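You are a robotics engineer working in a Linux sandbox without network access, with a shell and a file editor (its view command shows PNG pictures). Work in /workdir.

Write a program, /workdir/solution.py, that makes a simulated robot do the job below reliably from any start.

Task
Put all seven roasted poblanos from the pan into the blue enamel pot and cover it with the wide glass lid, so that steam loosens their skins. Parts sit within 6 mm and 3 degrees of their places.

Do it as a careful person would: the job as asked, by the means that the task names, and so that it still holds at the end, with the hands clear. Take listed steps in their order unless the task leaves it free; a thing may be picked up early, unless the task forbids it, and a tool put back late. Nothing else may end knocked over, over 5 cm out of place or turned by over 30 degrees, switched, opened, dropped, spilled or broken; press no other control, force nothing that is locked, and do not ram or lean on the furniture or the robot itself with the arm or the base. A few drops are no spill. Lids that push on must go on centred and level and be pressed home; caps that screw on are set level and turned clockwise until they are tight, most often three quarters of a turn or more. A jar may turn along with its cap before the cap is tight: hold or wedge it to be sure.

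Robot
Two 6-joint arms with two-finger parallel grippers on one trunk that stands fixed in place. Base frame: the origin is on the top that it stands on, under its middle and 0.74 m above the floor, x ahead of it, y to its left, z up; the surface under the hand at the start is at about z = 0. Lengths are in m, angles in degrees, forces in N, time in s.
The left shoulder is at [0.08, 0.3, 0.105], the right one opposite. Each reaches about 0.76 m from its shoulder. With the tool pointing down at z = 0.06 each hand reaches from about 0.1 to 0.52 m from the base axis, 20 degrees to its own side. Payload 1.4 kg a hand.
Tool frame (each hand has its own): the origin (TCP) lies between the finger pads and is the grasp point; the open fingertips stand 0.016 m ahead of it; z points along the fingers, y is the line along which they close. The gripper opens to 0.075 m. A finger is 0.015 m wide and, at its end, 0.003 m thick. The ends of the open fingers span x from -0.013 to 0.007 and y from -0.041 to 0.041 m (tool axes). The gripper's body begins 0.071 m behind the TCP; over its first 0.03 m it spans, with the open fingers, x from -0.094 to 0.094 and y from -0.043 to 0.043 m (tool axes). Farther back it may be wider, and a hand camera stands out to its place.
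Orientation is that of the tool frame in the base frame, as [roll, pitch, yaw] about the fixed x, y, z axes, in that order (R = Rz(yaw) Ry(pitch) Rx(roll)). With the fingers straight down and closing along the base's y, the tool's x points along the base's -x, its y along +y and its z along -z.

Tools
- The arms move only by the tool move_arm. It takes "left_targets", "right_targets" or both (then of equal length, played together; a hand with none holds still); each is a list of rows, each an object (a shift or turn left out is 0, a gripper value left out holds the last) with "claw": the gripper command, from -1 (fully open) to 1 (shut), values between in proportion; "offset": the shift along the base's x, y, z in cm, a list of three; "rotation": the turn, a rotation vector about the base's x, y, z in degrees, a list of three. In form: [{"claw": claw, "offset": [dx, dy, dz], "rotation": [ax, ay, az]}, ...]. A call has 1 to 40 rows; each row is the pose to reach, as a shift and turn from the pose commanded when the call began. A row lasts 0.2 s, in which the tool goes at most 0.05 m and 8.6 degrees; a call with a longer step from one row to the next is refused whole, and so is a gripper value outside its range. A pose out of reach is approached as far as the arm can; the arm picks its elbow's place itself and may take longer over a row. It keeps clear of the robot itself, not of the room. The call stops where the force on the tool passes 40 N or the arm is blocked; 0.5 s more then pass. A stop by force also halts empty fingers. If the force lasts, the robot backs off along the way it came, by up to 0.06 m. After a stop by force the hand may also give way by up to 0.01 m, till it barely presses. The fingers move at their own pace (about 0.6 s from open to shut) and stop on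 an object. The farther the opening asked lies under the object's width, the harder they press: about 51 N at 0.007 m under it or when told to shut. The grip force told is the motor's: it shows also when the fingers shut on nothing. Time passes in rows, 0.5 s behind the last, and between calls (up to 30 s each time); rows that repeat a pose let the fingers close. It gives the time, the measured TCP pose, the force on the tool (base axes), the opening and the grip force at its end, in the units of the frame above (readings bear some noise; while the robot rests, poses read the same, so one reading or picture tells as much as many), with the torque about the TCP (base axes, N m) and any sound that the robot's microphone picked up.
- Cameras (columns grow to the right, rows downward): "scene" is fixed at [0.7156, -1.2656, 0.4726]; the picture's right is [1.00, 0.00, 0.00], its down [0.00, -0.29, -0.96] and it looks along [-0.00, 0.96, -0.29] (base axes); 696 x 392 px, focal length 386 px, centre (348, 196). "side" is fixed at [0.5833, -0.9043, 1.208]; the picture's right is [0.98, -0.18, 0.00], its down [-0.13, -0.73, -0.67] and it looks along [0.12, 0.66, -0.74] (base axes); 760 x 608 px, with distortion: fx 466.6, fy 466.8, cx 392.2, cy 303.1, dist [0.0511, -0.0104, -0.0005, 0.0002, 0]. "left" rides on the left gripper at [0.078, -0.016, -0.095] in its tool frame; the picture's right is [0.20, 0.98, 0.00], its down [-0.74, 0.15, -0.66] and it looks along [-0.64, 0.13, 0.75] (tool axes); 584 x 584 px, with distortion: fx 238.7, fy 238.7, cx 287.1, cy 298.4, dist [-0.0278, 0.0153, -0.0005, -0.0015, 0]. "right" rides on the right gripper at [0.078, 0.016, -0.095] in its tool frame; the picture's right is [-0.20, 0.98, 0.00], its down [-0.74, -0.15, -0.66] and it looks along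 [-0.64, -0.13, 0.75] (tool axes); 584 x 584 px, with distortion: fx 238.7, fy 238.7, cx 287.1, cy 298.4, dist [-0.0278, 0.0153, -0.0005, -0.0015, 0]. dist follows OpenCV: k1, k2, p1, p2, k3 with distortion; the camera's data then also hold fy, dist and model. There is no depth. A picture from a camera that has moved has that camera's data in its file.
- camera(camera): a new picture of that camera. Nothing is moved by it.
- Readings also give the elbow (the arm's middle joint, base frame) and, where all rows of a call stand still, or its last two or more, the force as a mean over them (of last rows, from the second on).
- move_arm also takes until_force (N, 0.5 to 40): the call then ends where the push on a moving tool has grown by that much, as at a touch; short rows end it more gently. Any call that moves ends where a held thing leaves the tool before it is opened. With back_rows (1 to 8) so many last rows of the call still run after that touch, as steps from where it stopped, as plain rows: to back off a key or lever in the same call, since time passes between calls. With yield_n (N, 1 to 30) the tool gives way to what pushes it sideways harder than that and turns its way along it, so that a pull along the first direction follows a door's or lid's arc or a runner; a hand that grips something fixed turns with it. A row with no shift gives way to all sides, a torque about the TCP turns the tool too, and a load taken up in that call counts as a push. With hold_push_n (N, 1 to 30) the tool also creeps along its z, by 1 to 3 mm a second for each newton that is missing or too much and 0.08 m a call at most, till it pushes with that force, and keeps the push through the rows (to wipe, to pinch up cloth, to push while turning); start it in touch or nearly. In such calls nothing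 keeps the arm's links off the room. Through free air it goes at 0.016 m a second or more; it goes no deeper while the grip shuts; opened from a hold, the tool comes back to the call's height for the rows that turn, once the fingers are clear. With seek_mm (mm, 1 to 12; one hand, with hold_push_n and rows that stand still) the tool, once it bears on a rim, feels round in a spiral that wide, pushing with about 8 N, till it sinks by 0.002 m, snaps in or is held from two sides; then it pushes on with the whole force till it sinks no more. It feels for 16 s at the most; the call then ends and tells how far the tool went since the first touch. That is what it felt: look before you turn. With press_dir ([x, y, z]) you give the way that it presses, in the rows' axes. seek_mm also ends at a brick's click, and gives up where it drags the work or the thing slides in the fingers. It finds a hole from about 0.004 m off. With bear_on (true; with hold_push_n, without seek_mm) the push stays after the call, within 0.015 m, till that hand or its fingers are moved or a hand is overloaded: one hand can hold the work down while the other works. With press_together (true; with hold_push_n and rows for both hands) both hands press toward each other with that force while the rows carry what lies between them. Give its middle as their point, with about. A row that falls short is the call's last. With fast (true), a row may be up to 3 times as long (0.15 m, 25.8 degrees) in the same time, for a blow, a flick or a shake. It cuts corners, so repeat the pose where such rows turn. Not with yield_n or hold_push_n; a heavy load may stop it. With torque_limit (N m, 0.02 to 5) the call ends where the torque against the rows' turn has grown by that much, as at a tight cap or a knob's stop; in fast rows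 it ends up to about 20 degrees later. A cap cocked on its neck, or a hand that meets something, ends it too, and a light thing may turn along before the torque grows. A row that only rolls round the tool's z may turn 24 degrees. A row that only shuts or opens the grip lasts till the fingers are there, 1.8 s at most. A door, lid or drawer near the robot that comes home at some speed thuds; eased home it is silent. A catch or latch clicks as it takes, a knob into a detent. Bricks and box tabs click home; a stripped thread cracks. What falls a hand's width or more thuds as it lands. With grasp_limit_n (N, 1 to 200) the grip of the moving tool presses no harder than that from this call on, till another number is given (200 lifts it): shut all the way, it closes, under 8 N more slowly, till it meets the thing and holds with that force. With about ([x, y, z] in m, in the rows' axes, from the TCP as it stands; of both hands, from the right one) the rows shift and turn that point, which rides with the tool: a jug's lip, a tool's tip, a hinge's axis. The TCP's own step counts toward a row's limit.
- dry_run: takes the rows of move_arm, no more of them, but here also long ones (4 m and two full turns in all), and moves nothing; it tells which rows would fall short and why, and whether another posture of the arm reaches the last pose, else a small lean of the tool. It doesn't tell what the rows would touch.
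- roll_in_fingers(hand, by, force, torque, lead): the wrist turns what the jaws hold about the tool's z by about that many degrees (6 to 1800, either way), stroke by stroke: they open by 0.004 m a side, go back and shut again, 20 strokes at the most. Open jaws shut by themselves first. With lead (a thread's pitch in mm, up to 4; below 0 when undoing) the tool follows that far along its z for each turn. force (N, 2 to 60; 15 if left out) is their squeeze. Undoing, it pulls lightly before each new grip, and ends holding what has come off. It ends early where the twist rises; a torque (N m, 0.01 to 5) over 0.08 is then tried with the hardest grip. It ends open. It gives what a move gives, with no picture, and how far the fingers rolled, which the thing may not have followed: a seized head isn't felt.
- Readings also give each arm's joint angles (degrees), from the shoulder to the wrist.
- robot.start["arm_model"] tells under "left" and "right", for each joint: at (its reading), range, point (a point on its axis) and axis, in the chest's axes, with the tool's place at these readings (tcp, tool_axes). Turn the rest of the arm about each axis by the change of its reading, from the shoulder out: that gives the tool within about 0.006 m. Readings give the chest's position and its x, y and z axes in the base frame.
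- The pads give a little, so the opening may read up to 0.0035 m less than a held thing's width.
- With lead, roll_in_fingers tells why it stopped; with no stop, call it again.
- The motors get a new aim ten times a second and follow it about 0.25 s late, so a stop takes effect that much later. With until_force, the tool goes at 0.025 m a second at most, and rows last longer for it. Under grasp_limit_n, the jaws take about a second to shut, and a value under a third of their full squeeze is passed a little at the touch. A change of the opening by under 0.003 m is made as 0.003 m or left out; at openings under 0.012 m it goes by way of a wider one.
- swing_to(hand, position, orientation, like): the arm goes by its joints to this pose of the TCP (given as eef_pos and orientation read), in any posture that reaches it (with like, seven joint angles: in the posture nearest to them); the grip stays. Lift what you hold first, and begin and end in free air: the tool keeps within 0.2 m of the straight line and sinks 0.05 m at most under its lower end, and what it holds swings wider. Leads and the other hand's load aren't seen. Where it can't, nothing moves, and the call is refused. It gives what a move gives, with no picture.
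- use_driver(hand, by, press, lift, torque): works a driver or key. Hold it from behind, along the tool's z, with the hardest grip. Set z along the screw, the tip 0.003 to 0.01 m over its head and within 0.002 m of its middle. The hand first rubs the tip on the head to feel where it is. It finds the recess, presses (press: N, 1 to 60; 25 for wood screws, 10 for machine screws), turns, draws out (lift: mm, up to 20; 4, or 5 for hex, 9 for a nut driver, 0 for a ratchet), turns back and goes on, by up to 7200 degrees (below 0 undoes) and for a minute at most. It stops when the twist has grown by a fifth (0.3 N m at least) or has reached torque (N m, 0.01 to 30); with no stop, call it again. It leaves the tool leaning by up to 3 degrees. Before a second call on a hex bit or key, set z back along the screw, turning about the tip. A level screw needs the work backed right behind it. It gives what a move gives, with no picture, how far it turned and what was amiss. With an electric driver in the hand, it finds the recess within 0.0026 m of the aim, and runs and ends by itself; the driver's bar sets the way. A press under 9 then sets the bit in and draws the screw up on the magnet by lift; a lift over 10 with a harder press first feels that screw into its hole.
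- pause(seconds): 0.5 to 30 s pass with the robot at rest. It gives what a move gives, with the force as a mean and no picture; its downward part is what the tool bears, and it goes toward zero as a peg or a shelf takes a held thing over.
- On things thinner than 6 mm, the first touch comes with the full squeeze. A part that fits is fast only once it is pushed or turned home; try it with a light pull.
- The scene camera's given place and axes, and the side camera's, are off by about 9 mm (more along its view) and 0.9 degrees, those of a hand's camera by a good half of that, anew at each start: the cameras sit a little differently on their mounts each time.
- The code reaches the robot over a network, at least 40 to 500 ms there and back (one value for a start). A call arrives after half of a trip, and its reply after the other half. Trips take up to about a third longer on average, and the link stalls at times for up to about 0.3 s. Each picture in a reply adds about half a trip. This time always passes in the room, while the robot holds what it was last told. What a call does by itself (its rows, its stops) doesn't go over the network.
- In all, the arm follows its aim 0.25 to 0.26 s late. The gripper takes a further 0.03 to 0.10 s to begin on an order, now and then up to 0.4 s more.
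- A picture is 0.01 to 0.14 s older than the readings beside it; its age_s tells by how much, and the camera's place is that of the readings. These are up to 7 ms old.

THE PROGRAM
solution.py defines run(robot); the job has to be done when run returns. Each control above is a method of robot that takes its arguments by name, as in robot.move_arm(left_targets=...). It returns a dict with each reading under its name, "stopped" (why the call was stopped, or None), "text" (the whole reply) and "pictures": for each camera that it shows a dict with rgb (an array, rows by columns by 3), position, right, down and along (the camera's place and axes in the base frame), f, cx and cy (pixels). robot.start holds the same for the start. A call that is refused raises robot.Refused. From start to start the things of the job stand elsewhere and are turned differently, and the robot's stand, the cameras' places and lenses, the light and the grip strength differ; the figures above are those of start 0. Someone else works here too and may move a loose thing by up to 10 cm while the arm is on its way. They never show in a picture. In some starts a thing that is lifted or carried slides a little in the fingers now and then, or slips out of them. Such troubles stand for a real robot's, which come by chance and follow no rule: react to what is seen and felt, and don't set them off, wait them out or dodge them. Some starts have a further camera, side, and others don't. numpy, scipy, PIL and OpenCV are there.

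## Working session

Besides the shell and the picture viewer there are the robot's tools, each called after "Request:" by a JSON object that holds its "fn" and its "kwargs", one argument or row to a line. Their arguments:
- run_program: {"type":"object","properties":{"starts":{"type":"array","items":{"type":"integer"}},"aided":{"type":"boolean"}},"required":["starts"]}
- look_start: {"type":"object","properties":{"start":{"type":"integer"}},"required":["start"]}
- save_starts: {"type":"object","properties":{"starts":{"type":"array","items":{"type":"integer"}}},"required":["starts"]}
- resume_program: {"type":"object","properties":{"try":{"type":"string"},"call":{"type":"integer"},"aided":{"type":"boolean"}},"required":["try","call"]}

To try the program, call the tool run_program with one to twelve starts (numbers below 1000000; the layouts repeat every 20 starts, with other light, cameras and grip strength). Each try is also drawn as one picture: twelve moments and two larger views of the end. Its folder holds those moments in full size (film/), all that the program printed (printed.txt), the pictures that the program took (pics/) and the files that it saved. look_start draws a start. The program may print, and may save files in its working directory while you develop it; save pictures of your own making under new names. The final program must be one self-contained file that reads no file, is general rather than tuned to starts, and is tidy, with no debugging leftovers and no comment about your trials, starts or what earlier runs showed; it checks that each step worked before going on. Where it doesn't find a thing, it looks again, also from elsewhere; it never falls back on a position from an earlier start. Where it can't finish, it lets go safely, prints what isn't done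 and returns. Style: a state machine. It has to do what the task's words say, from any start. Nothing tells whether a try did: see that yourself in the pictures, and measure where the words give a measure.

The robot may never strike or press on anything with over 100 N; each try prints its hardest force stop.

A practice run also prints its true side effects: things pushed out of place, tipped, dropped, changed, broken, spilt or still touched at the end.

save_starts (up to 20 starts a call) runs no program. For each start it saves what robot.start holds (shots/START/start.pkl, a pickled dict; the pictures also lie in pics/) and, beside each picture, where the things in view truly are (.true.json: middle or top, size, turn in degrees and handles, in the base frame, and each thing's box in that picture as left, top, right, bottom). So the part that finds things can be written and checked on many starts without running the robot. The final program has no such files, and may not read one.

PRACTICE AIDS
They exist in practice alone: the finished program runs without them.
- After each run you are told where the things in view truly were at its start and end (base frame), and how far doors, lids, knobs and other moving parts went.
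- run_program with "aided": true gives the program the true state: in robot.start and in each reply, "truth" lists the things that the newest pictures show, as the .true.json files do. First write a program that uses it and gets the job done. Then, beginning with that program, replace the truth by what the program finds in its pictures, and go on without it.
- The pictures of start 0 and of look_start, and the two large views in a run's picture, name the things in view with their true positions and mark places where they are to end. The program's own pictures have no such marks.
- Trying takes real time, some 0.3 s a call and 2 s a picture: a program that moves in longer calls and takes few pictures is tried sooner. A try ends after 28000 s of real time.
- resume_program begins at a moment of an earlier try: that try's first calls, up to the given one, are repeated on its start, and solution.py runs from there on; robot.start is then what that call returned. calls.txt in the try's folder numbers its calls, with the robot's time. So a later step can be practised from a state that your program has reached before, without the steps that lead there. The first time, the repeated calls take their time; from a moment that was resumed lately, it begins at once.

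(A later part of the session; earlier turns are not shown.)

```bash
cd /workdir; cat solution.py
```

```text
"""Puts seven poblanos from the pan into the blue pot and covers it with the glass lid.

The right hand carries the poblanos. The left hand sets the lid on while the right hand's camera
watches. Everything is found with the hand cameras. Lengths are in metres, angles in radians.
"""
from collections import Counter
from itertools import product

import cv2
import numpy as np
from scipy import ndimage
from scipy.optimize import least_squares
from scipy.spatial.transform import Rotation

POBLANOS = 7
PAN_FLOOR, PAN_RIM, POBLANO_MIDDLE, POBLANO_TOP = 0.004, 0.014, 0.02, 0.037
POT_RADIUS, POT_HEIGHT, HANDLE_REACH = 0.142, 0.110, 0.178
LID_RADIUS, BAND_HEIGHT, SEAT_HEIGHT = 0.145, 0.0118, 0.102
KNOB_RADIUS, KNOB_HEIGHT = 0.0195, 0.052
OPEN_WIDTH, FINGERTIP, TRUNK_REACH, SHOULDER_RADIUS = 0.075, 0.016, 0.12, 0.058
GENTLE_GRIP, FIRM_GRIP = 13, 200
POBLANO_TRAVEL, LID_TRAVEL = 0.185, 0.207
UP = np.array([0.0, 0.0, 1.0])


# ---------------------------------------------------------------- geometry

def turn(rotvec):
    return Rotation.from_rotvec(rotvec).as_matrix()


def turn_between(start, end):
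    return Rotation.from_matrix(end @ start.T).as_rotvec()


def unit(v):
    return v / np.maximum(np.linalg.norm(v, axis=-1, keepdims=True), 1e-12)


def heading(angle):
    return np.array([np.cos(angle), np.sin(angle), 0.0])


def wrapped(angle, period=2 * np.pi):
    return (angle + period / 2) % period - period / 2


def apart(a, b):
    """Distance as seen from above."""
    return np.linalg.norm(np.asarray(a)[..., :2] - np.asarray(b)[..., :2], axis=-1)


def at_height(point, height):
    return np.array([point[0], point[1], height])


def circle(centre, radius, height, count=12):
    return at_height(centre, height) + radius * np.array([heading(2 * np.pi * i / count) for i in range(count)])


def fingers_down(yaw):
    """Tool axes with the fingers straight down and the camera facing `yaw`."""
    return turn(yaw * UP) @ np.diag([-1.0, 1.0, -1.0])


def leant(axes, lean, toward):
    """Tool axes tipped so that the fingers point more to the side `toward`."""
    return turn(lean * np.cross(heading(toward), UP)) @ axes


def facing(axes):
    return np.arctan2(axes[1, 1], axes[0, 1]) - np.pi / 2


class View:
    """A picture and the camera that took it."""

    def __init__(self, rgb, eye, axes, matrix, dist, hidden=None):
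        self.rgb, self.eye, self.axes, self.matrix, self.dist = rgb, eye, axes, matrix, dist
        self.hidden = np.zeros(rgb.shape[:2], np.uint8) if hidden is None else hidden

    @classmethod
    def of(cls, picture):
        axes = np.array([picture["right"], picture["down"], picture["along"]], float).T
        matrix = np.array([[picture["f"], 0, picture["cx"]],
                           [0, picture.get("fy", picture["f"]), picture["cy"]], [0, 0, 1.0]])
        return cls(np.asarray(picture["rgb"]), np.array(picture["position"], float),
                   Rotation.from_matrix(axes).as_matrix(), matrix,
                   np.array(picture.get("dist", np.zeros(5)), float))

    def placed(self, eye, axes):
        return View(self.rgb, eye, axes, self.matrix, self.dist, self.hidden)

    def without(self, mask):
        return View(self.rgb, self.eye, self.axes, self.matrix, self.dist, self.hidden | mask)

    def project(self, points):
        """Pixels of points; those behind or far beside the camera land far outside."""
        local = (np.asarray(points) - self.eye) @ self.axes
        depth = np.maximum(local[..., 2], 1e-6)
        x, y = local[..., 0] / depth, local[..., 1] / depth
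        r2 = x * x + y * y
        lost = r2 > 4.0
        r2 = np.minimum(r2, 4.0)
        k1, k2, p1, p2, k3 = self.dist
        radial = 1 + r2 * (k1 + r2 * (k2 + r2 * k3))
        pixels = np.stack([x * radial + 2 * p1 * x * y + p2 * (r2 + 2 * x * x),
                           y * radial + p1 * (r2 + 2 * y * y) + 2 * p2 * x * y], -1)
        pixels = pixels * np.diag(self.matrix)[:2] + self.matrix[:2, 2]
        pixels[lost] = -5000.0
        return pixels

    def rays(self, pixels):
        flat = cv2.undistortPoints(np.asarray(pixels, float).reshape(-1, 1, 2), self.matrix, self.dist)
        flat = flat.reshape(-1, 2)
        return unit(np.c_[flat, np.ones(len(flat))] @ self.axes.T)

    def inside(self, pixels, border=0):
        rows, cols = self.rgb.shape[:2]
        return ((pixels[..., 0] >= border) & (pixels[..., 0] <= cols - 1 - border)
                & (pixels[..., 1] >= border) & (pixels[..., 1] <= rows - 1 - border))


def sample(image, pixels, outside=None):
    """Values of an image at a two-dimensional grid of pixels."""
    grid = np.ascontiguousarray(pixels, np.float32)
    if outside is None:
        return cv2.remap(image, grid, None, cv2.INTER_LINEAR, borderMode=cv2.BORDER_REPLICATE)
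    return cv2.remap(image, grid, None, cv2.INTER_LINEAR, borderMode=cv2.BORDER_CONSTANT,
                     borderValue=outside)


class Chain:
    """Kinematics of one arm's six joints.

    `skew` (about the three wrist axes) and `rise` say how the tool truly lies against its readings.
    """

    MARGIN = np.radians(3.5)
    STRAIGHT_ELBOW = np.radians(34)

    def __init__(self, start, side):
        model = start["arm_model"][side]
        self.used = [i for i, (low, high) in enumerate(model["range"]) if high > low]
        chest = np.array(start["chest position"], float)
        self.home = np.radians(model["at"])[self.used]
        self.points = np.array(model["point"])[self.used] + chest
        self.axes = unit(np.array(model["axis"])[self.used])
        self.tcp = np.array(model["tcp"]) + chest
        self.tool = Rotation.from_matrix(np.array(model["tool_axes"]).T).as_matrix()
        limits = np.radians(model["range"])[self.used].T
        self.low, self.high = limits[0] + self.MARGIN, limits[1] - self.MARGIN
        self.low[2] = self.STRAIGHT_ELBOW
        self.skew, self.rise = np.zeros(3), 0.0

    def links(self, joints):
        turned, shift = np.eye(3), np.zeros(3)
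        points, axes = [], []
        for point, axis, step in zip(self.points, self.axes, turn(self.axes * (joints - self.home)[:, None])):
            points.append(turned @ point + shift)
            axes.append(turned @ axis)
            shift = shift + turned @ (point - step @ point)
            turned = turned @ step
        return (turned @ self.tcp + shift + self.rise * UP, turn(self.skew @ axes[3:]) @ turned @ self.tool,
                np.array(points), np.array(axes))

    def pose(self, joints):
        return self.links(joints)[:2]

    def bearing(self, point):
        return np.arctan2(point[1] - self.points[0, 1], point[0] - self.points[0, 0])

    def solve(self, position, axes, seed=None, free=False):
        """Joints for a pose, or None if it is out of reach. `free` ignores the joints' limits."""
        if seed is None:
            seed = self.seed(position, axes)
        joints = np.array(seed, float)
        for _ in range(40):
            at, tool, points, joint_axes = self.links(joints)
            error = np.r_[position - at, 0.2 * turn_between(tool, axes)]
            if np.linalg.norm(error) < 2e-5:
                break
            jacobian = np.vstack([np.cross(joint_axes, at - points).T, 0.2 * joint_axes.T])
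            step = np.linalg.solve(jacobian.T @ jacobian + 2e-5 * np.eye(6), jacobian.T @ error)
            joints += step * min(1.0, 0.4 / np.abs(step).max())
            if joints[2] < 0.3:
                break
        if free:
            return joints
        joints[5] = wrapped(joints[5])
        within = np.all(joints >= self.low) and np.all(joints <= self.high)
        return joints if within and np.linalg.norm(error) < 1e-3 else None

    def seed(self, position, axes):
        bearing, up = self.bearing(position), np.sign(self.axes[0, 2])
        return np.array([up * bearing, 0.4, 1.3, 1.2, np.pi / 2, -up * wrapped(facing(axes) - bearing)])

    def leaning(self, position, axes):
        """Joints that reach a position with the least outward lean from the given axes, or None."""
        for lean in np.radians(np.arange(0, 56, 2.5)):
            joints = self.solve(position, leant(axes, lean, self.bearing(position)))
            if joints is not None:
                return joints
        return None


# ---------------------------------------------------------------- fitting outlines to edges

def brightness(colour):
    return colour.mean(-1)


def blueness(colour):
    red, green, blue = np.moveaxis(colour, -1, 0)
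    return (blue - np.maximum(red, green)) / (blue + 12.0)


def greenness(colour):
    return (colour[..., 1] - colour[..., 0]) / (colour[..., 1] + 12.0)


def ramp(value, low, high):
    return np.clip((value - low) / (high - low), 0.0, 1.0)


def dark_inside(inner, outer):
    return ramp(np.log((brightness(outer) + 8) / (brightness(inner) + 8)), 0.05, 0.45)


def blue_inside(inner, outer):
    return ramp(blueness(inner) - blueness(outer), 0.05, 0.3)


def blue_outside(inner, outer):
    return blue_inside(outer, inner)


def any_contrast(inner, outer):
    return ramp(np.linalg.norm(inner - outer, axis=-1) / (brightness(inner + outer) + 30), 0.02, 0.14)


def steel_inside(inner, outer):
    tinted = ramp(greenness(outer) - greenness(inner), 0.01, 0.08)
    return any_contrast(inner, outer) * ramp(blueness(inner), 0.3, 0.15) * (0.6 + 0.4 * tinted)


def steel_outside(inner, outer):
    return steel_inside(outer, inner)


def find_edges(view, pixels, normals, raters, reach):
    """Edges across an outline: for each its outline point, its distance in pixels and a rating."""
    steps = np.arange(-reach - 3, reach + 3.01, 0.5)
    image = view.rgb.astype(np.float32)
    along = normals @ np.array([[0.0, 1.0], [-1.0, 0.0]])
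    grid = pixels[:, None] + steps[:, None] * normals[:, None]
    profile = np.mean([sample(image, grid + k * along[:, None]) for k in (-1.5, -0.5, 0.5, 1.5)], axis=0)
    slope = np.linalg.norm(ndimage.gaussian_filter1d(profile, 1.5, axis=1, order=1), axis=2)
    left, middle, right = slope[:, 4:-6], slope[:, 5:-5], slope[:, 6:-4]
    point, step = np.nonzero((middle > left) & (middle >= right) & (middle > 0.8))
    left, middle, right = left[point, step], middle[point, step], right[point, step]
    step = step + 5
    distance = steps[step] + 0.25 * (left - right) / (left - 2 * middle + right)
    inner = profile[point, step - 3] + profile[point, step - 4]
    outer = profile[point, step + 3] + profile[point, step + 4]
    rating = np.zeros(len(point))
    for rater in set(raters):
        mine = raters[point] == rater
        rating[mine] = rater(inner[mine] / 2, outer[mine] / 2)
    good = (rating > 0.1) & view.inside(pixels[point] + distance[:, None] * normals[point], 2)
    return point[good], distance[good], rating[good]


def best_shift(slopes, prior, edges, width):
    """The change of parameters that lays most outline points on edges, by sampling and reweighting."""
    point, distance, rating = edges
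    count, size = slopes.shape
    rows = slopes[point]
    first = np.flatnonzero(np.r_[True, np.diff(point) > 0])

    def merit(shifts):
        fit = rating * np.exp(-0.5 * ((shifts @ rows.T - distance) / width) ** 2)
        return np.maximum.reduceat(fit, first, axis=1).sum(1) - 0.004 * count * ((shifts - prior) ** 2).sum(1)

    def polish(shift):
        for spread in (2.0, 1.5, 1.0, 1.0, 1.0):
            weight = 0.5 * rating * np.exp(-0.5 * ((rows @ shift - distance) / (spread * width)) ** 2)
            shift = np.linalg.solve((rows.T * weight) @ rows + np.eye(size), rows.T @ (weight * distance) + prior)
        return shift

    picks = np.random.default_rng(0).choice(len(point), (3000, size), p=rating ** 2 / (rating ** 2).sum())
    picked = rows[picks]
    guesses = np.linalg.solve(picked.transpose(0, 2, 1) @ picked + np.eye(size),
                              picked.transpose(0, 2, 1) @ distance[picks][..., None] + prior[:, None])[..., 0]
    leaders = guesses[np.argsort(-merit(guesses))[:12]]
    shifts = np.array([polish(shift) for shift in [np.zeros(size), *leaders]])
    return shifts[np.argmax(merit(shifts))]


def fit_outline(views, outline, guess, spread, reach):
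    """Fits the parameters of an outline to the edges in one or more pictures taken alike.

    `outline(parameters)` gives pixels, outward normals and an edge rater for each point.
    Returns the parameters, the share of the visible outline that lies on edges, and the share
    of the outline that is visible.
    """
    guess, spread = np.array(guess, float), np.array(spread, float)
    values = guess.copy()
    for stage_reach, width in ((reach, 1.5), (7, 0.9), (3, 0.7), (2, None)):
        pixels, normals, raters = outline(values)
        seen = views[0].inside(pixels, 3) & (sample(views[0].hidden, pixels[None], 1)[0] == 0)
        if seen.sum() < 15:
            return values, 0.0, 0.0
        found = [find_edges(view, pixels[seen], normals[seen], raters[seen], stage_reach) for view in views]
        point, distance, rating = (np.concatenate(part) for part in zip(*found))
        if len(point) < 15:
            return values, 0.0, seen.mean()
        if width is None:
            support = np.zeros(seen.sum())
            np.maximum.at(support, point, np.minimum(2 * rating, 1.0) * (np.abs(distance) < 1.2))
            return values, support.mean(), seen.mean()
        slopes = np.array([((outline(values + 1e-3 * step)[0] - pixels) * normals).sum(1)[seen] / 1e-3
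                           for step in np.diag(spread)]).T
        order = np.argsort(point, kind="stable")
        values = values + spread * best_shift(np.clip(slopes, -300, 300), (guess - values) / spread,
                                              (point[order], distance[order], rating[order]), width)


def projected(view, points, tangents, outward):
    """Pixels and outward picture normals of points on a curve."""
    pixels = view.project(points)
    along = unit(view.project(points + 1e-4 * tangents) - pixels)
    normals = along @ np.array([[0.0, 1.0], [-1.0, 0.0]])
    side = np.sign(((view.project(points + 1e-4 * outward) - pixels) * normals).sum(1))
    return pixels, normals * side[:, None]


# ---------------------------------------------------------------- outlines of fingers, pot and lid

FULL_CIRCLE = np.linspace(0, 2 * np.pi, 72, endpoint=False)
FINGER_EDGES = [
    ((-0.0080, 0.0373, 0.011), (-0.0499, 0.0398, -0.035), (0, -1, 0), 16),
    ((0.0066, 0.0407, 0.012), (0.0066, 0.0446, -0.010), (0, 1, 0), 8),
    ((0.0066, 0.0465, -0.016), (0.0066, 0.0589, -0.046), (0, 1, 0), 12),
    ((0.0056, 0.0390, 0.016), (0.0056, 0.0402, 0.016), (0, 0, 1), 3),
]


def joined(parts):
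    return tuple(np.concatenate(column) for column in zip(*parts))


def line_edge(view, start, end, outward, count, rater):
    points = np.linspace(start, end, count)
    return (*projected(view, points, unit(np.subtract(end, start)), np.asarray(outward)), np.full(count, rater))


def ring_edge(view, centre, tilt, ring, side, rater, angles=FULL_CIRCLE):
< truncated lines 359-1087 >
... if self.delivered >= POBLANOS else 3):
                self.covering = True
                return "watch_pot"
            if self.taken_from:
                pan = np.mean(self.taken_from, axis=0)
                self.areas += [(pan, self.WIDE), (self.pot.centre + 0.2 * unit(pan - self.pot.centre), self.WIDE)]
            if self.delivered < POBLANOS:
                self.areas += [(place, self.WIDE) for place in self.POBLANO_AREAS]
        place, radius = self.areas.pop(0)
        eye = at_height(place, 0.26 + 0.6 * radius)
        self.right.travel(self.right.viewpoint(circle(place, radius, POBLANO_MIDDLE), eye, 0.21))
        found = self.poblanos_near(place, radius + 0.14)
        self.waiting = [poblano for poblano in found if poblano.match > self.least_match()]
        if not self.waiting and radius == self.WIDE:
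            self.areas[:0] = [(poblano.centre, self.CLOSE) for poblano in found[:2] if poblano.match > 0.55]
        return "approach" if self.waiting else "survey"

    def approach(self):
        """Comes down over the next poblano in two stages, looking again at each."""
        arm = self.right
        if not self.waiting:
            return "survey"
        target = max(self.waiting, key=lambda poblano: poblano.match)
        self.waiting.remove(target)
        plan, distance = plan_grasp(arm, target, self.waiting, self.pot), 0.085
        for looks in range(1, 6):
            self.target = target
            if plan is None:
                at_pot = apart(target.centre, self.pot.centre) < POT_RADIUS + 0.1
                return "make_room" if at_pot and self.visits["make_room"] < 2 else "approach"
            place, axes = plan
            above = place - distance * axes[:, 2]
            hover = arm.reach(above, axes)
            if apart(above, arm.tcp) > 0.09 or abs(hover[5] - arm.joints[5]) > 0.6:
                arm.travel(arm.reach(at_height(above, POBLANO_TRAVEL - 0.015), fingers_down(facing(axes))), hover)
            else:
                arm.move(hover, pace=0.02)
            others = self.poblanos_near(target.centre, 0.16)
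            clear = [poblano for poblano in others if poblano.match > self.least_match() - 0.06]
            if not clear:
                return "survey"
            target = min(clear, key=lambda poblano: apart(poblano.centre, target.centre))
            others.remove(target)
            self.waiting = [poblano for poblano in self.waiting if apart(poblano.centre, target.centre) > 0.035]
            plan = plan_grasp(arm, target, others, self.pot, axes)
            if plan is not None:
                shift, twist = apart(plan[0], place), np.linalg.norm(turn_between(axes, plan[1]))
                near = shift < 0.03 and twist < 0.5
                if near and looks > 3 or distance < 0.05 and shift < 0.012 and twist < 0.3:
                    self.target, self.plan = target, plan
                    return "grasp"
                distance = 0.047 if near else 0.085
        return "approach"

    def make_room(self):
        """Pushes the pot a little, with shut fingers, away from a poblano that lies against it."""
        arm, away = self.right, unit(at_height(self.pot.centre - self.target.centre, 0))
        axes = fingers_down(np.arctan2(away[1], away[0]))
        start = self.pot.centre - (HANDLE_REACH + 0.025) * away + 0.1 * UP
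        touch = start + (self.pot.clearance(start[None]) - 0.007) * away
        arm.travel(arm.reach(at_height(start, POBLANO_TRAVEL), axes), claw=1, grasp_limit_n=GENTLE_GRIP)
        arm.move(arm.reach(start, axes), pace=0.02)
        arm.move(arm.reach(touch + 0.045 * away, axes), pace=0.008, touching=True)
        self.pot.centre = self.pot.centre + ((arm.tcp - touch) @ away) * away
        arm.move(arm.reach(touch, axes), pace=0.02)
        self.areas.insert(0, (self.target.centre, self.CLOSE))
        return "inspect_pot"

    def grasp(self):
        """Puts the fingertips lightly down on both sides of the poblano and shuts them gently on its widest part."""
        arm, (place, axes) = self.right, self.plan
        place = at_height(place, PAN_FLOOR - (gripper_hull(OPEN_WIDTH) @ axes[2]).min())
        side = (0, 1, -1)[sum(apart(place, earlier) < 0.03 for earlier in self.tried_at) % 3]
        self.tried_at.append(place)
        arm.touch_down(place, axes)
        if side:
            self.draw_aside(place, axes, side * (self.pot.centre - place))
        if arm.tcp[2] > place[2] + 0.018:
            return "recover"
        if not side:
            arm.rests_at(place[2])
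        arm.grip(GENTLE_GRIP)
        on_taper, with_pan_rim = 0.037 < arm.width < 0.046, arm.width > 0.0502
        if not side and (on_taper or with_pan_rim):
            shift = 0.008 * heading(self.target.angle) + 0.003 * UP if on_taper else 0.013 * UP
            arm.set_fingers(OPEN_WIDTH)
            arm.settle(arm.reach(place + shift, axes), 0.002, pace=0.008)
            arm.grip(GENTLE_GRIP)
        return "lift" if arm.holds() else "recover"

    def draw_aside(self, place, axes, direction):
        """Shifts a poblano that was missed before, so that a finger fits between it and a rim or a neighbour."""
        arm, across = self.right, unit(at_height(axes[:, 1], 0))
        aside = place + 0.02 * np.sign(across @ direction) * across
        over = np.clip(place[2] + PAN_RIM, arm.tcp[2] + 0.001, arm.tcp[2] + PAN_RIM + 0.001)
        arm.settle(arm.reach(at_height(place, over), axes), 0.002, pace=0.008)
        arm.set_fingers(0.06, GENTLE_GRIP)
        for height in (over, max(over - 0.02, place[2] - 0.006)):
            arm.move(arm.reach(at_height(aside, height), axes), pace=0.008, touching=True)
        arm.relax()

    def lift(self):
        arm = self.right
        arm.move(*arm.ascent(arm.tcp[2] + 0.05), pace=0.02)
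        if not arm.holds():
            return "recover"
        self.taken_from.append(self.tried_at.pop())
        return "carry"

    def over_pot(self):
        arm = self.right
        bearing = arm.chain.bearing(self.pot.centre)
        roll = np.clip(wrapped(facing(arm.axes) - bearing), -1.6, 1.6)
        return arm.reach(self.pot.centre - 0.045 * heading(bearing) + POBLANO_TRAVEL * UP, fingers_down(bearing + roll))

    def carry(self):
        expected = self.pot.centre
        self.right.travel(self.over_pot(), pace=0.028)
        if not self.right.holds():
            return "recover"
        if not self.note_pot():
            return "find_pot"
        return "release" if apart(expected, self.pot.centre) < 0.04 else "carry"

    def release(self):
        arm = self.right
        way = plan_release(arm, self.pot, np.pi * round((self.target.angle - facing(self.plan[1])) / np.pi))
        if way is None:
            return self.give_up("no place in the pot is within reach")
        arm.move(*way, pace=0.025)
        if not arm.holds():
            return "recover"
        self.delivered += 1
        self.areas, self.searches = [], 0
        arm.set_fingers(arm.width + 0.016, GENTLE_GRIP)
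        arm.move(*way[-2::-1], pace=0.03)
        return "inspect_pot"

    def inspect_pot(self):
        self.right.travel(self.over_pot(), claw=-1, grasp_limit_n=FIRM_GRIP)
        return "approach" if self.note_pot() else "find_pot"

    def recover(self):
        """After a stop, a missed grip or a slip: carries on if the poblano is still held, else looks for it."""
        arm = self.right
        if arm.shut:
            arm.grip(GENTLE_GRIP)
            if arm.holds():
                return "carry"
            self.lost_one = apart(arm.tcp, self.pot.centre) < POT_RADIUS + 0.1 and arm.tcp[2] > 0.09
            arm.set_fingers(0.05)
        self.waiting, self.areas, self.searches = [], [(arm.tcp, self.WIDE)], 0
        arm.travel()
        return "inspect_pot" if self.pot else "find_pot"

    # ------------------------------------------------------------ the lid

    def watch_pot(self):
        """Brings the right camera to where it sees the pot's foot, its rim and the space above."""
        centre = self.pot.centre
        points = np.r_[circle(centre, LID_RADIUS, 0.15), circle(centre, POT_RADIUS, 0)]
        self.right.travel(self.right.viewpoint(points, at_height(centre, 0.33) - 0.32 * heading(1.4), 0.22))
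        self.pot_seen = find_pot(self.right.look(), centre)
        if self.pot_seen is None:
            return "find_pot"
        self.pot.centre = self.pot_seen.centre
        if apart(centre, self.pot.centre) > 0.04:
            return "watch_pot"
        return "seat_lid" if self.left.holds() else "find_lid"

    def lid_viewpoint(self, place):
        eye = at_height(place, 0.33) - 0.22 * heading(self.left.chain.bearing(place))
        return self.left.viewpoint(circle(place, 0.2, 0.04), eye, 0.19)

    def find_lid(self):
        for place in ([self.lid.centre] if self.lid else []) + self.LID_AREAS + [self.pot.centre]:
            self.left.travel(self.lid_viewpoint(place))
            lid = find_lid(self.left.look(), place, self.pot.centre)
            if lid:
                on_table = lid.slant < 0.14 and lid.centre[2] < 0.03
                self.lid = self.left.level_by(lid) if on_table else lid
                if on_table or self.lid_place is None:
                    self.lid_place = self.lid.centre
                return "take_lid"
        return self.give_up("the lid was not found")

    def lid_grip_axes(self):
        """Tool axes, for a level lid, with just the lean that lets the hand lift it and carry it over the pot."""
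        places = [at_height(place, LID_TRAVEL) for place in (self.lid.centre, self.lid_place, self.pot.centre)]
        lean = max(self.left.lean_needed(place) for place in places)
        bearing = self.left.chain.bearing(self.lid.centre)
        return leant(fingers_down(bearing), max(lean + 0.06, 0.3), bearing)

    def take_lid(self):
        """Brings the fingers round the knob in three stages, looking again at each, and shuts them."""
        arm, upright, distance = self.left, self.lid_grip_axes(), 0.1
        for _ in range(9):
            axes, knob = self.lid.tilt @ upright, self.lid.at(KNOB_HEIGHT + 0.002)
            arm.move(arm.reach(knob - distance * axes[:, 2], axes), pace=0.04 if distance > 0.05 else 0.012)
            lid = fit_lid(arm.look(), self.lid.values)
            if lid is None:
                return "find_lid"
            self.lid, seen = lid, lid.at(KNOB_HEIGHT + 0.002)
            if distance == 0 and np.linalg.norm(seen - arm.tcp) < 0.004:
                arm.grip(FIRM_GRIP)
                self.lid_in_hand = arm.axes.T @ (lid.at(KNOB_HEIGHT) - arm.tcp), arm.axes.T @ lid.tilt
                return "lift_lid" if arm.holds() else "recover_lid"
            if np.linalg.norm(seen - knob) < 0.015:
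                distance = 0.04 if distance > 0.05 else 0
            else:
                distance = 0.1
        return "find_lid"

    def held_lid(self):
        """Where the lid should be by the left arm's readings."""
        normal = self.left.axes @ self.lid_in_hand[1][:, 2]
        return Round([*(self.left.tcp + self.left.axes @ self.lid_in_hand[0] - KNOB_HEIGHT * normal),
                      *tilt_of(normal)])

    def lid_over(self, place):
        """Joints that hold the lid level over a place, higher than the pot."""
        arm = self.left
        axes = self.held_lid().tilt.T @ arm.axes
        axes = turn((arm.chain.bearing(place) - facing(axes)) * UP) @ axes
        return arm.reach(at_height(place, LID_TRAVEL) - axes @ self.lid_in_hand[0], axes)

    def lift_lid(self):
        """Lifts the lid and holds it beside the pot."""
        arm = self.left
        arm.move(*arm.ascent(min(arm.tcp[2] + 0.04, LID_TRAVEL)), pace=0.012)
        arm.settle(self.lid_over(self.held_lid().centre), 0.008, pace=0.02)
        if apart(self.held_lid().centre, self.lid_place) > 0.03:
            arm.move(self.lid_over(self.lid_place), pace=0.02)
        return "watch_pot" if arm.holds() else "recover_lid"

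    def lid_on_pot(self, guess, knob=False):
        """The lid as the right camera sees it, relative to the pot; or None."""
        view = self.right.look()
        pot, lid = refit_pot_wall(view, self.pot_seen), fit_lid(view, guess, knob)
        if pot is None or lid is None:
            return None
        self.pot_seen, self.lid_seen = pot, lid
        return Round([*((lid.centre - pot.centre) @ pot.tilt), *tilt_of(lid.tilt[:, 2] @ pot.tilt)])

    def seat_lid(self):
        """Carries the lid over the pot, centres and levels it by sight and lowers it until it is home.

        A lid that stays caught on the rim is raised again and aimed a little away from its high side.
        """
        arm, views_apart, middle, pushes = self.left, np.zeros(5), np.zeros(3), 0
        arm.move(self.lid_over(self.pot.centre), pace=0.02)
        for _ in range(18):
            held = self.held_lid()
            lid = self.lid_on_pot(held.values + views_apart)
            if lid is None or not arm.holds():
                break
            if is_seated(lid):
                return "let_go_of_lid"
            views_apart = self.lid_seen.values - held.values
            off, edge = apart(lid.centre, middle), lid.centre[2] - LID_RADIUS * lid.slant
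            if pushes == 2:
                middle, height = 0.0012 * unit(at_height(lid.tilt[:, 2], 0)), POT_HEIGHT + 0.012
            elif off < 0.002 and lid.slant < 0.03 or edge < POT_HEIGHT + 0.001 and off < 0.007:
                height = SEAT_HEIGHT - 0.01
            else:
                height = POT_HEIGHT + (0.012 if off < 0.03 and lid.slant < 0.1 else 0.03)
            pushes = pushes + 1 if height < POT_HEIGHT else 0
            goal = held.centre + lid.tilt.T @ (arm.tcp - held.centre) + at_height(middle, height) - lid.centre
            arm.move(arm.reach(goal, lid.tilt.T @ arm.axes), pace=0.008, touching=pushes > 0)
        return "recover_lid"

    def let_go_of_lid(self):
        self.lid = self.held_lid()
        self.left.let_go()
        self.left.travel(self.lid_viewpoint(self.LID_AREAS[0]))
        return "check_cover"

    def check_cover(self):
        lid = self.lid_on_pot(self.lid_seen.values, knob=True)
        if lid is None or not is_seated(lid):
            return "find_lid"
        self.covered = True
        return None if self.delivered >= POBLANOS else self.give_up("no further poblano was found")

    def recover_lid(self):
        """After a stop or a slip: carries on while the lid is held, takes it anew if that did not help."""
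        arm = self.left
        if arm.shut:
            arm.grip(FIRM_GRIP)
            if arm.holds() and self.visits["recover_lid"] % 2:
                return "lift_lid"
            if arm.holds():
                arm.put_back()
            else:
                self.lid = self.held_lid()
                arm.let_go()
        return "find_lid" if self.pot_seen else "watch_pot"


def run(robot):
    Job(robot).run()
```

```bash
cd /workdir; ls runs/032_start944491 runs/032_start944491/film runs/032_start944491/pics | head -120; cat runs/032_start944491/printed.txt; sed -n 150,260p runs/032_start944491/calls.txt | tr '\n' ';'
```

```text
runs/032_start944491:
calls.txt
film
film.png
pics
printed.txt
solution.py

runs/032_start944491/film:
00_0s.png
01_25s.png
02_42s.png
03_67s.png
04_95s.png
05_121s.png
06_147s.png
07_190s.png
08_236s.png
09_297s.png
10_353s.png
11_419s.png

runs/032_start944491/pics:
000_left.json
000_left.png
000_right.json
000_right.png
000_scene.json
000_scene.png
000_side.json
000_side.png
005_left.json
005_left.png
007_right.json
007_right.png
010_right.json
010_right.png
013_right.json
013_right.png
015_right.json
015_right.png
018_right.json
018_right.png
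036_right.json
036_right.png
043_right.json
043_right.png
046_right.json
046_right.png
048_right.json
048_right.png
066_right.json
066_right.png
073_right.json
073_right.png
076_right.json
076_right.png
078_right.json
078_right.png
095_right.json
095_right.png
101_right.json
101_right.png
104_right.json
104_right.png
106_right.json
106_right.png
122_right.json
122_right.png
128_right.json
128_right.png
130_right.json
130_right.png
133_right.json
133_right.png
154_right.json
154_right.png
161_right.json
161_right.png
163_right.json
163_right.png
165_right.json
165_right.png
167_right.json
167_right.png
183_right.json
183_right.png
190_right.json
190_right.png
192_right.json
192_right.png
195_right.json
195_right.png
197_right.json
197_right.png
213_right.json
213_right.png
220_right.json
220_right.png
222_right.json
222_right.png
224_right.json
224_right.png
226_right.json
226_right.png
229_left.json
229_left.png
231_left.json
231_left.png
233_left.json
233_left.png
235_left.json
235_left.png
237_left.json
237_left.png
245_right.json
245_right.png
247_right.json
247_right.png
249_right.json
150 287.7 s camera;151 297.0 s move_arm;152 300.3 s move_arm;153 301.9 s move_arm;154 304.2 s move_arm;155 306.1 s move_arm;156 306.3 s camera;157 309.2 s move_arm;158 309.4 s camera;159 312.8 s move_arm;160 313.0 s camera;161 314.9 s move_arm;162 315.1 s camera;163 317.3 s move_arm;164 318.8 s move_arm;165 320.7 s move_arm;166 322.5 s move_arm;167 324.2 s move_arm;168 325.7 s move_arm;169 327.6 s move_arm;170 329.2 s move_arm;171 330.9 s move_arm;172 332.6 s move_arm;173 335.7 s move_arm;174 337.1 s move_arm;175 339.0 s move_arm;176 343.7 s move_arm;177 343.9 s camera;178 353.3 s move_arm;179 354.8 s move_arm;180 356.4 s move_arm;181 358.7 s move_arm;182 360.6 s move_arm;183 360.8 s camera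;184 364.8 s move_arm;185 364.9 s camera;186 367.4 s move_arm;187 367.6 s camera;188 370.9 s move_arm;189 371.1 s camera;190 372.7 s move_arm;191 372.9 s camera;192 375.7 s move_arm;193 375.9 s camera;194 378.3 s move_arm;195 378.5 s camera;196 380.7 s move_arm;197 380.9 s camera;198 382.5 s move_arm;199 382.7 s camera;200 384.8 s move_arm;201 386.2 s move_arm;202 388.5 s move_arm;203 391.2 s move_arm;204 392.7 s move_arm;205 399.4 s move_arm;206 399.6 s camera;207 404.7 s move_arm;208 404.9 s camera;209 407.1 s move_arm;210 407.3 s camera;211 409.3 s move_arm;212 409.6 s camera;213 411.4 s move_arm;214 413.2 s move_arm;215 415.3 s move_arm;216 418.6 s move_arm;217 418.7 s camera;
```

View /workdir/runs/032_start944491/film.png

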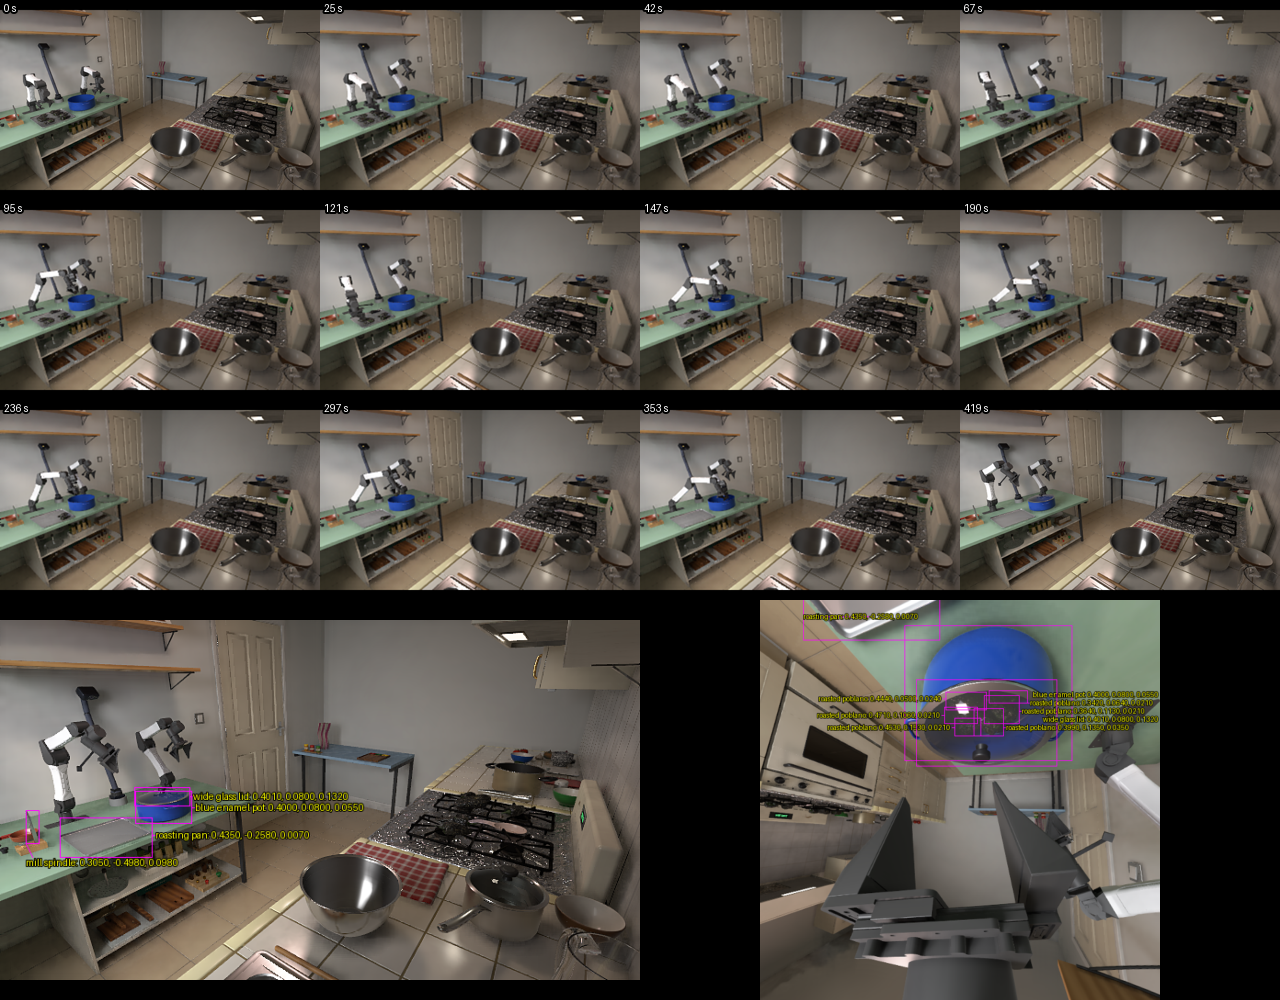

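```bash
cd /workdir/dev; cat build.sh; cat wrap.py; cp final.py final_032.py; ./build.sh; wc -l ../solution.py
```

```text
#!/bin/bash
cd /workdir/dev; cat p0_const.py p1_geom.py p2_fit.py p3_shapes.py p4_find.py p5_arm.py p6_job.py > final.py
if [ "$1" = final ]; then cp final.py ../solution.py; else cat final.py wrap.py > ../solution.py; fi
python -m py_compile ../solution.py && python -m pyflakes final.py 2>/dev/null; true


# ======== development logging ========
import pickle, traceback, time
np.set_printoptions(precision=4, suppress=True, linewidth=200)
_LOG = open('dev.log', 'w'); _N = [0]; _ST = ['']; _CALL = [0]; _TRUTH = [None]
def _l(*a): print(*a, file=_LOG, flush=True)
_look = Arm.look
def _look2(self):
    v = _look(self); _N[0] += 1
    d = dict(rgb=cv2.imencode('.png', v.rgb)[1], eye=v.eye, axes=v.axes, matrix=v.matrix, dist=v.dist, hidden=cv2.imencode('.png', v.hidden)[1], tcp=self.tcp, tool=self.axes, width=self.width, side=self.side, truth=_TRUTH[0], mount=self.mount, pot=None if _JOB.pot is None else _JOB.pot.centre)
    pickle.dump(d, open('v%03d_%s.pkl' % (_N[0], _ST[0]), 'wb')); _l('   look', _N[0], self.side)
    return v
Arm.look = _look2
_move = Arm.move
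def _move2(self, *goals, **kw):
    if not goals: return
    ok = True
    try: _move(self, *goals, **kw)
    except Trouble as e: ok = e
    g = self.chain.pose(goals[-1])
    _l('   move', self.side[0], 'ok' if ok is True else 'STOP', 'goal', g[0].round(3), 'err', ((self.tcp - g[0]) * 1000).round(1), 'lean %.0f roll %.0f' % (np.degrees(np.arccos(-g[1][2, 2])), np.degrees(goals[-1][5])), 'w', self.width, 'F', _F.get(self.side), 'call', _CALL[0])
    if ok is not True: raise ok
Arm.move = _move2
def _spy(name, show):
    f = globals()[name]
    def g(*a, **k):
        r = f(*a, **k); _l('     ', name, None if r is None else show(r)); return r
    globals()[name] = g
_rs = lambda r: (r.values.round(4), round(float(r.support), 2))
for _n in ('find_pot', 'fit_lid', 'refit_pot_wall'): _spy(_n, _rs)
_spy('area_gained', lambda a: round(a, 5))
_spy('handle_direction', lambda a: round(np.degrees(a)))
_spy('find_poblanos', lambda F: ' '.join('(%.3f %.3f %.0f m%.2f)' % (*p.centre[:2], np.degrees(p.angle), p.match) for p in F))
_lop = Job.lid_on_pot
def _lop2(self, *a, **k):
    r = _lop(self, *a, **k); _l('      REL', None if r is None else ((r.centre * 1000).round(1), np.degrees(r.values[3:]).round(1)), [(t['centre'], t['tilt']) for t in _TRUTH[0] or [] if 'lid' in t['name'] or 'pot' in t['name']]); return r
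Job.lid_on_pot = _lop2
_F = {}
_da = Job.draw_aside
def _da2(self, *a):
    _l('   DRAW'); return _da(self, *a)
Job.draw_aside = _da2
class _Robot:
    def __init__(s, r): s.r = r; s.start = r.start; s.Refused = r.Refused
    def __getattr__(s, n):
        def f(**k):
            _CALL[0] += 1; rep = getattr(s.r, n)(**k)
            if rep.get('truth') is not None and n == 'camera': _TRUTH[0] = rep['truth']
            for h in ('left', 'right'):
                if h + '_ft_force' in rep: _F[h] = rep[h + '_ft_force']
            if 'right_grip_force' in rep: _F['rg'] = rep['right_grip_force']
            if rep.get('stopped'): _l('   STOPPED', rep['stopped'], 'call', _CALL[0]); print('stop:', _ST[0], rep['stopped'][11:52])
            for line in rep.get('text', '').split('\n'):
                if 'sound' in line or 'heard' in line: _l('   SOUND', line)
            if 'clock' in rep: _F['t'] = rep['clock']
            return rep
        return f
def _state(name):
    f = getattr(Job, name)
    def g(self):
        _ST[0] = name; _l('STATE', name, 't', _F.get('t'), 'call', _CALL[0], 'skewR', np.degrees(self.right.chain.skew).round(1), round(self.right.chain.rise, 4), 'w', self.right.width, 'gf', _F.get('rg'), 'in', self.delivered)
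        try: return f(self)
        except Exception as e: _l('   EXC', repr(e)[:150]); raise
    setattr(Job, name, g)
for _n in ('raise_hands find_pot survey approach grasp lift carry release inspect_pot recover watch_pot find_lid take_lid lift_lid seat_lid let_go_of_lid recover_lid check_cover make_room').split():
    if hasattr(Job, _n): _state(_n)
def run(robot):
    global _JOB
    _JOB = Job(_Robot(robot))
    try: _JOB.run()
    except Exception: traceback.print_exc(file=_LOG); print(traceback.format_exc()[-600:])
    print({k: v for k, v in _JOB.visits.items() if k in ('survey', 'approach', 'recover', 'find_pot', 'find_lid', 'take_lid', 'recover_lid', 'seat_lid', 'make_room')}, 'in', _JOB.delivered, 'covered', _JOB.covered, 't', _F.get('t'))
    _LOG.flush()
1461 ../solution.py
```

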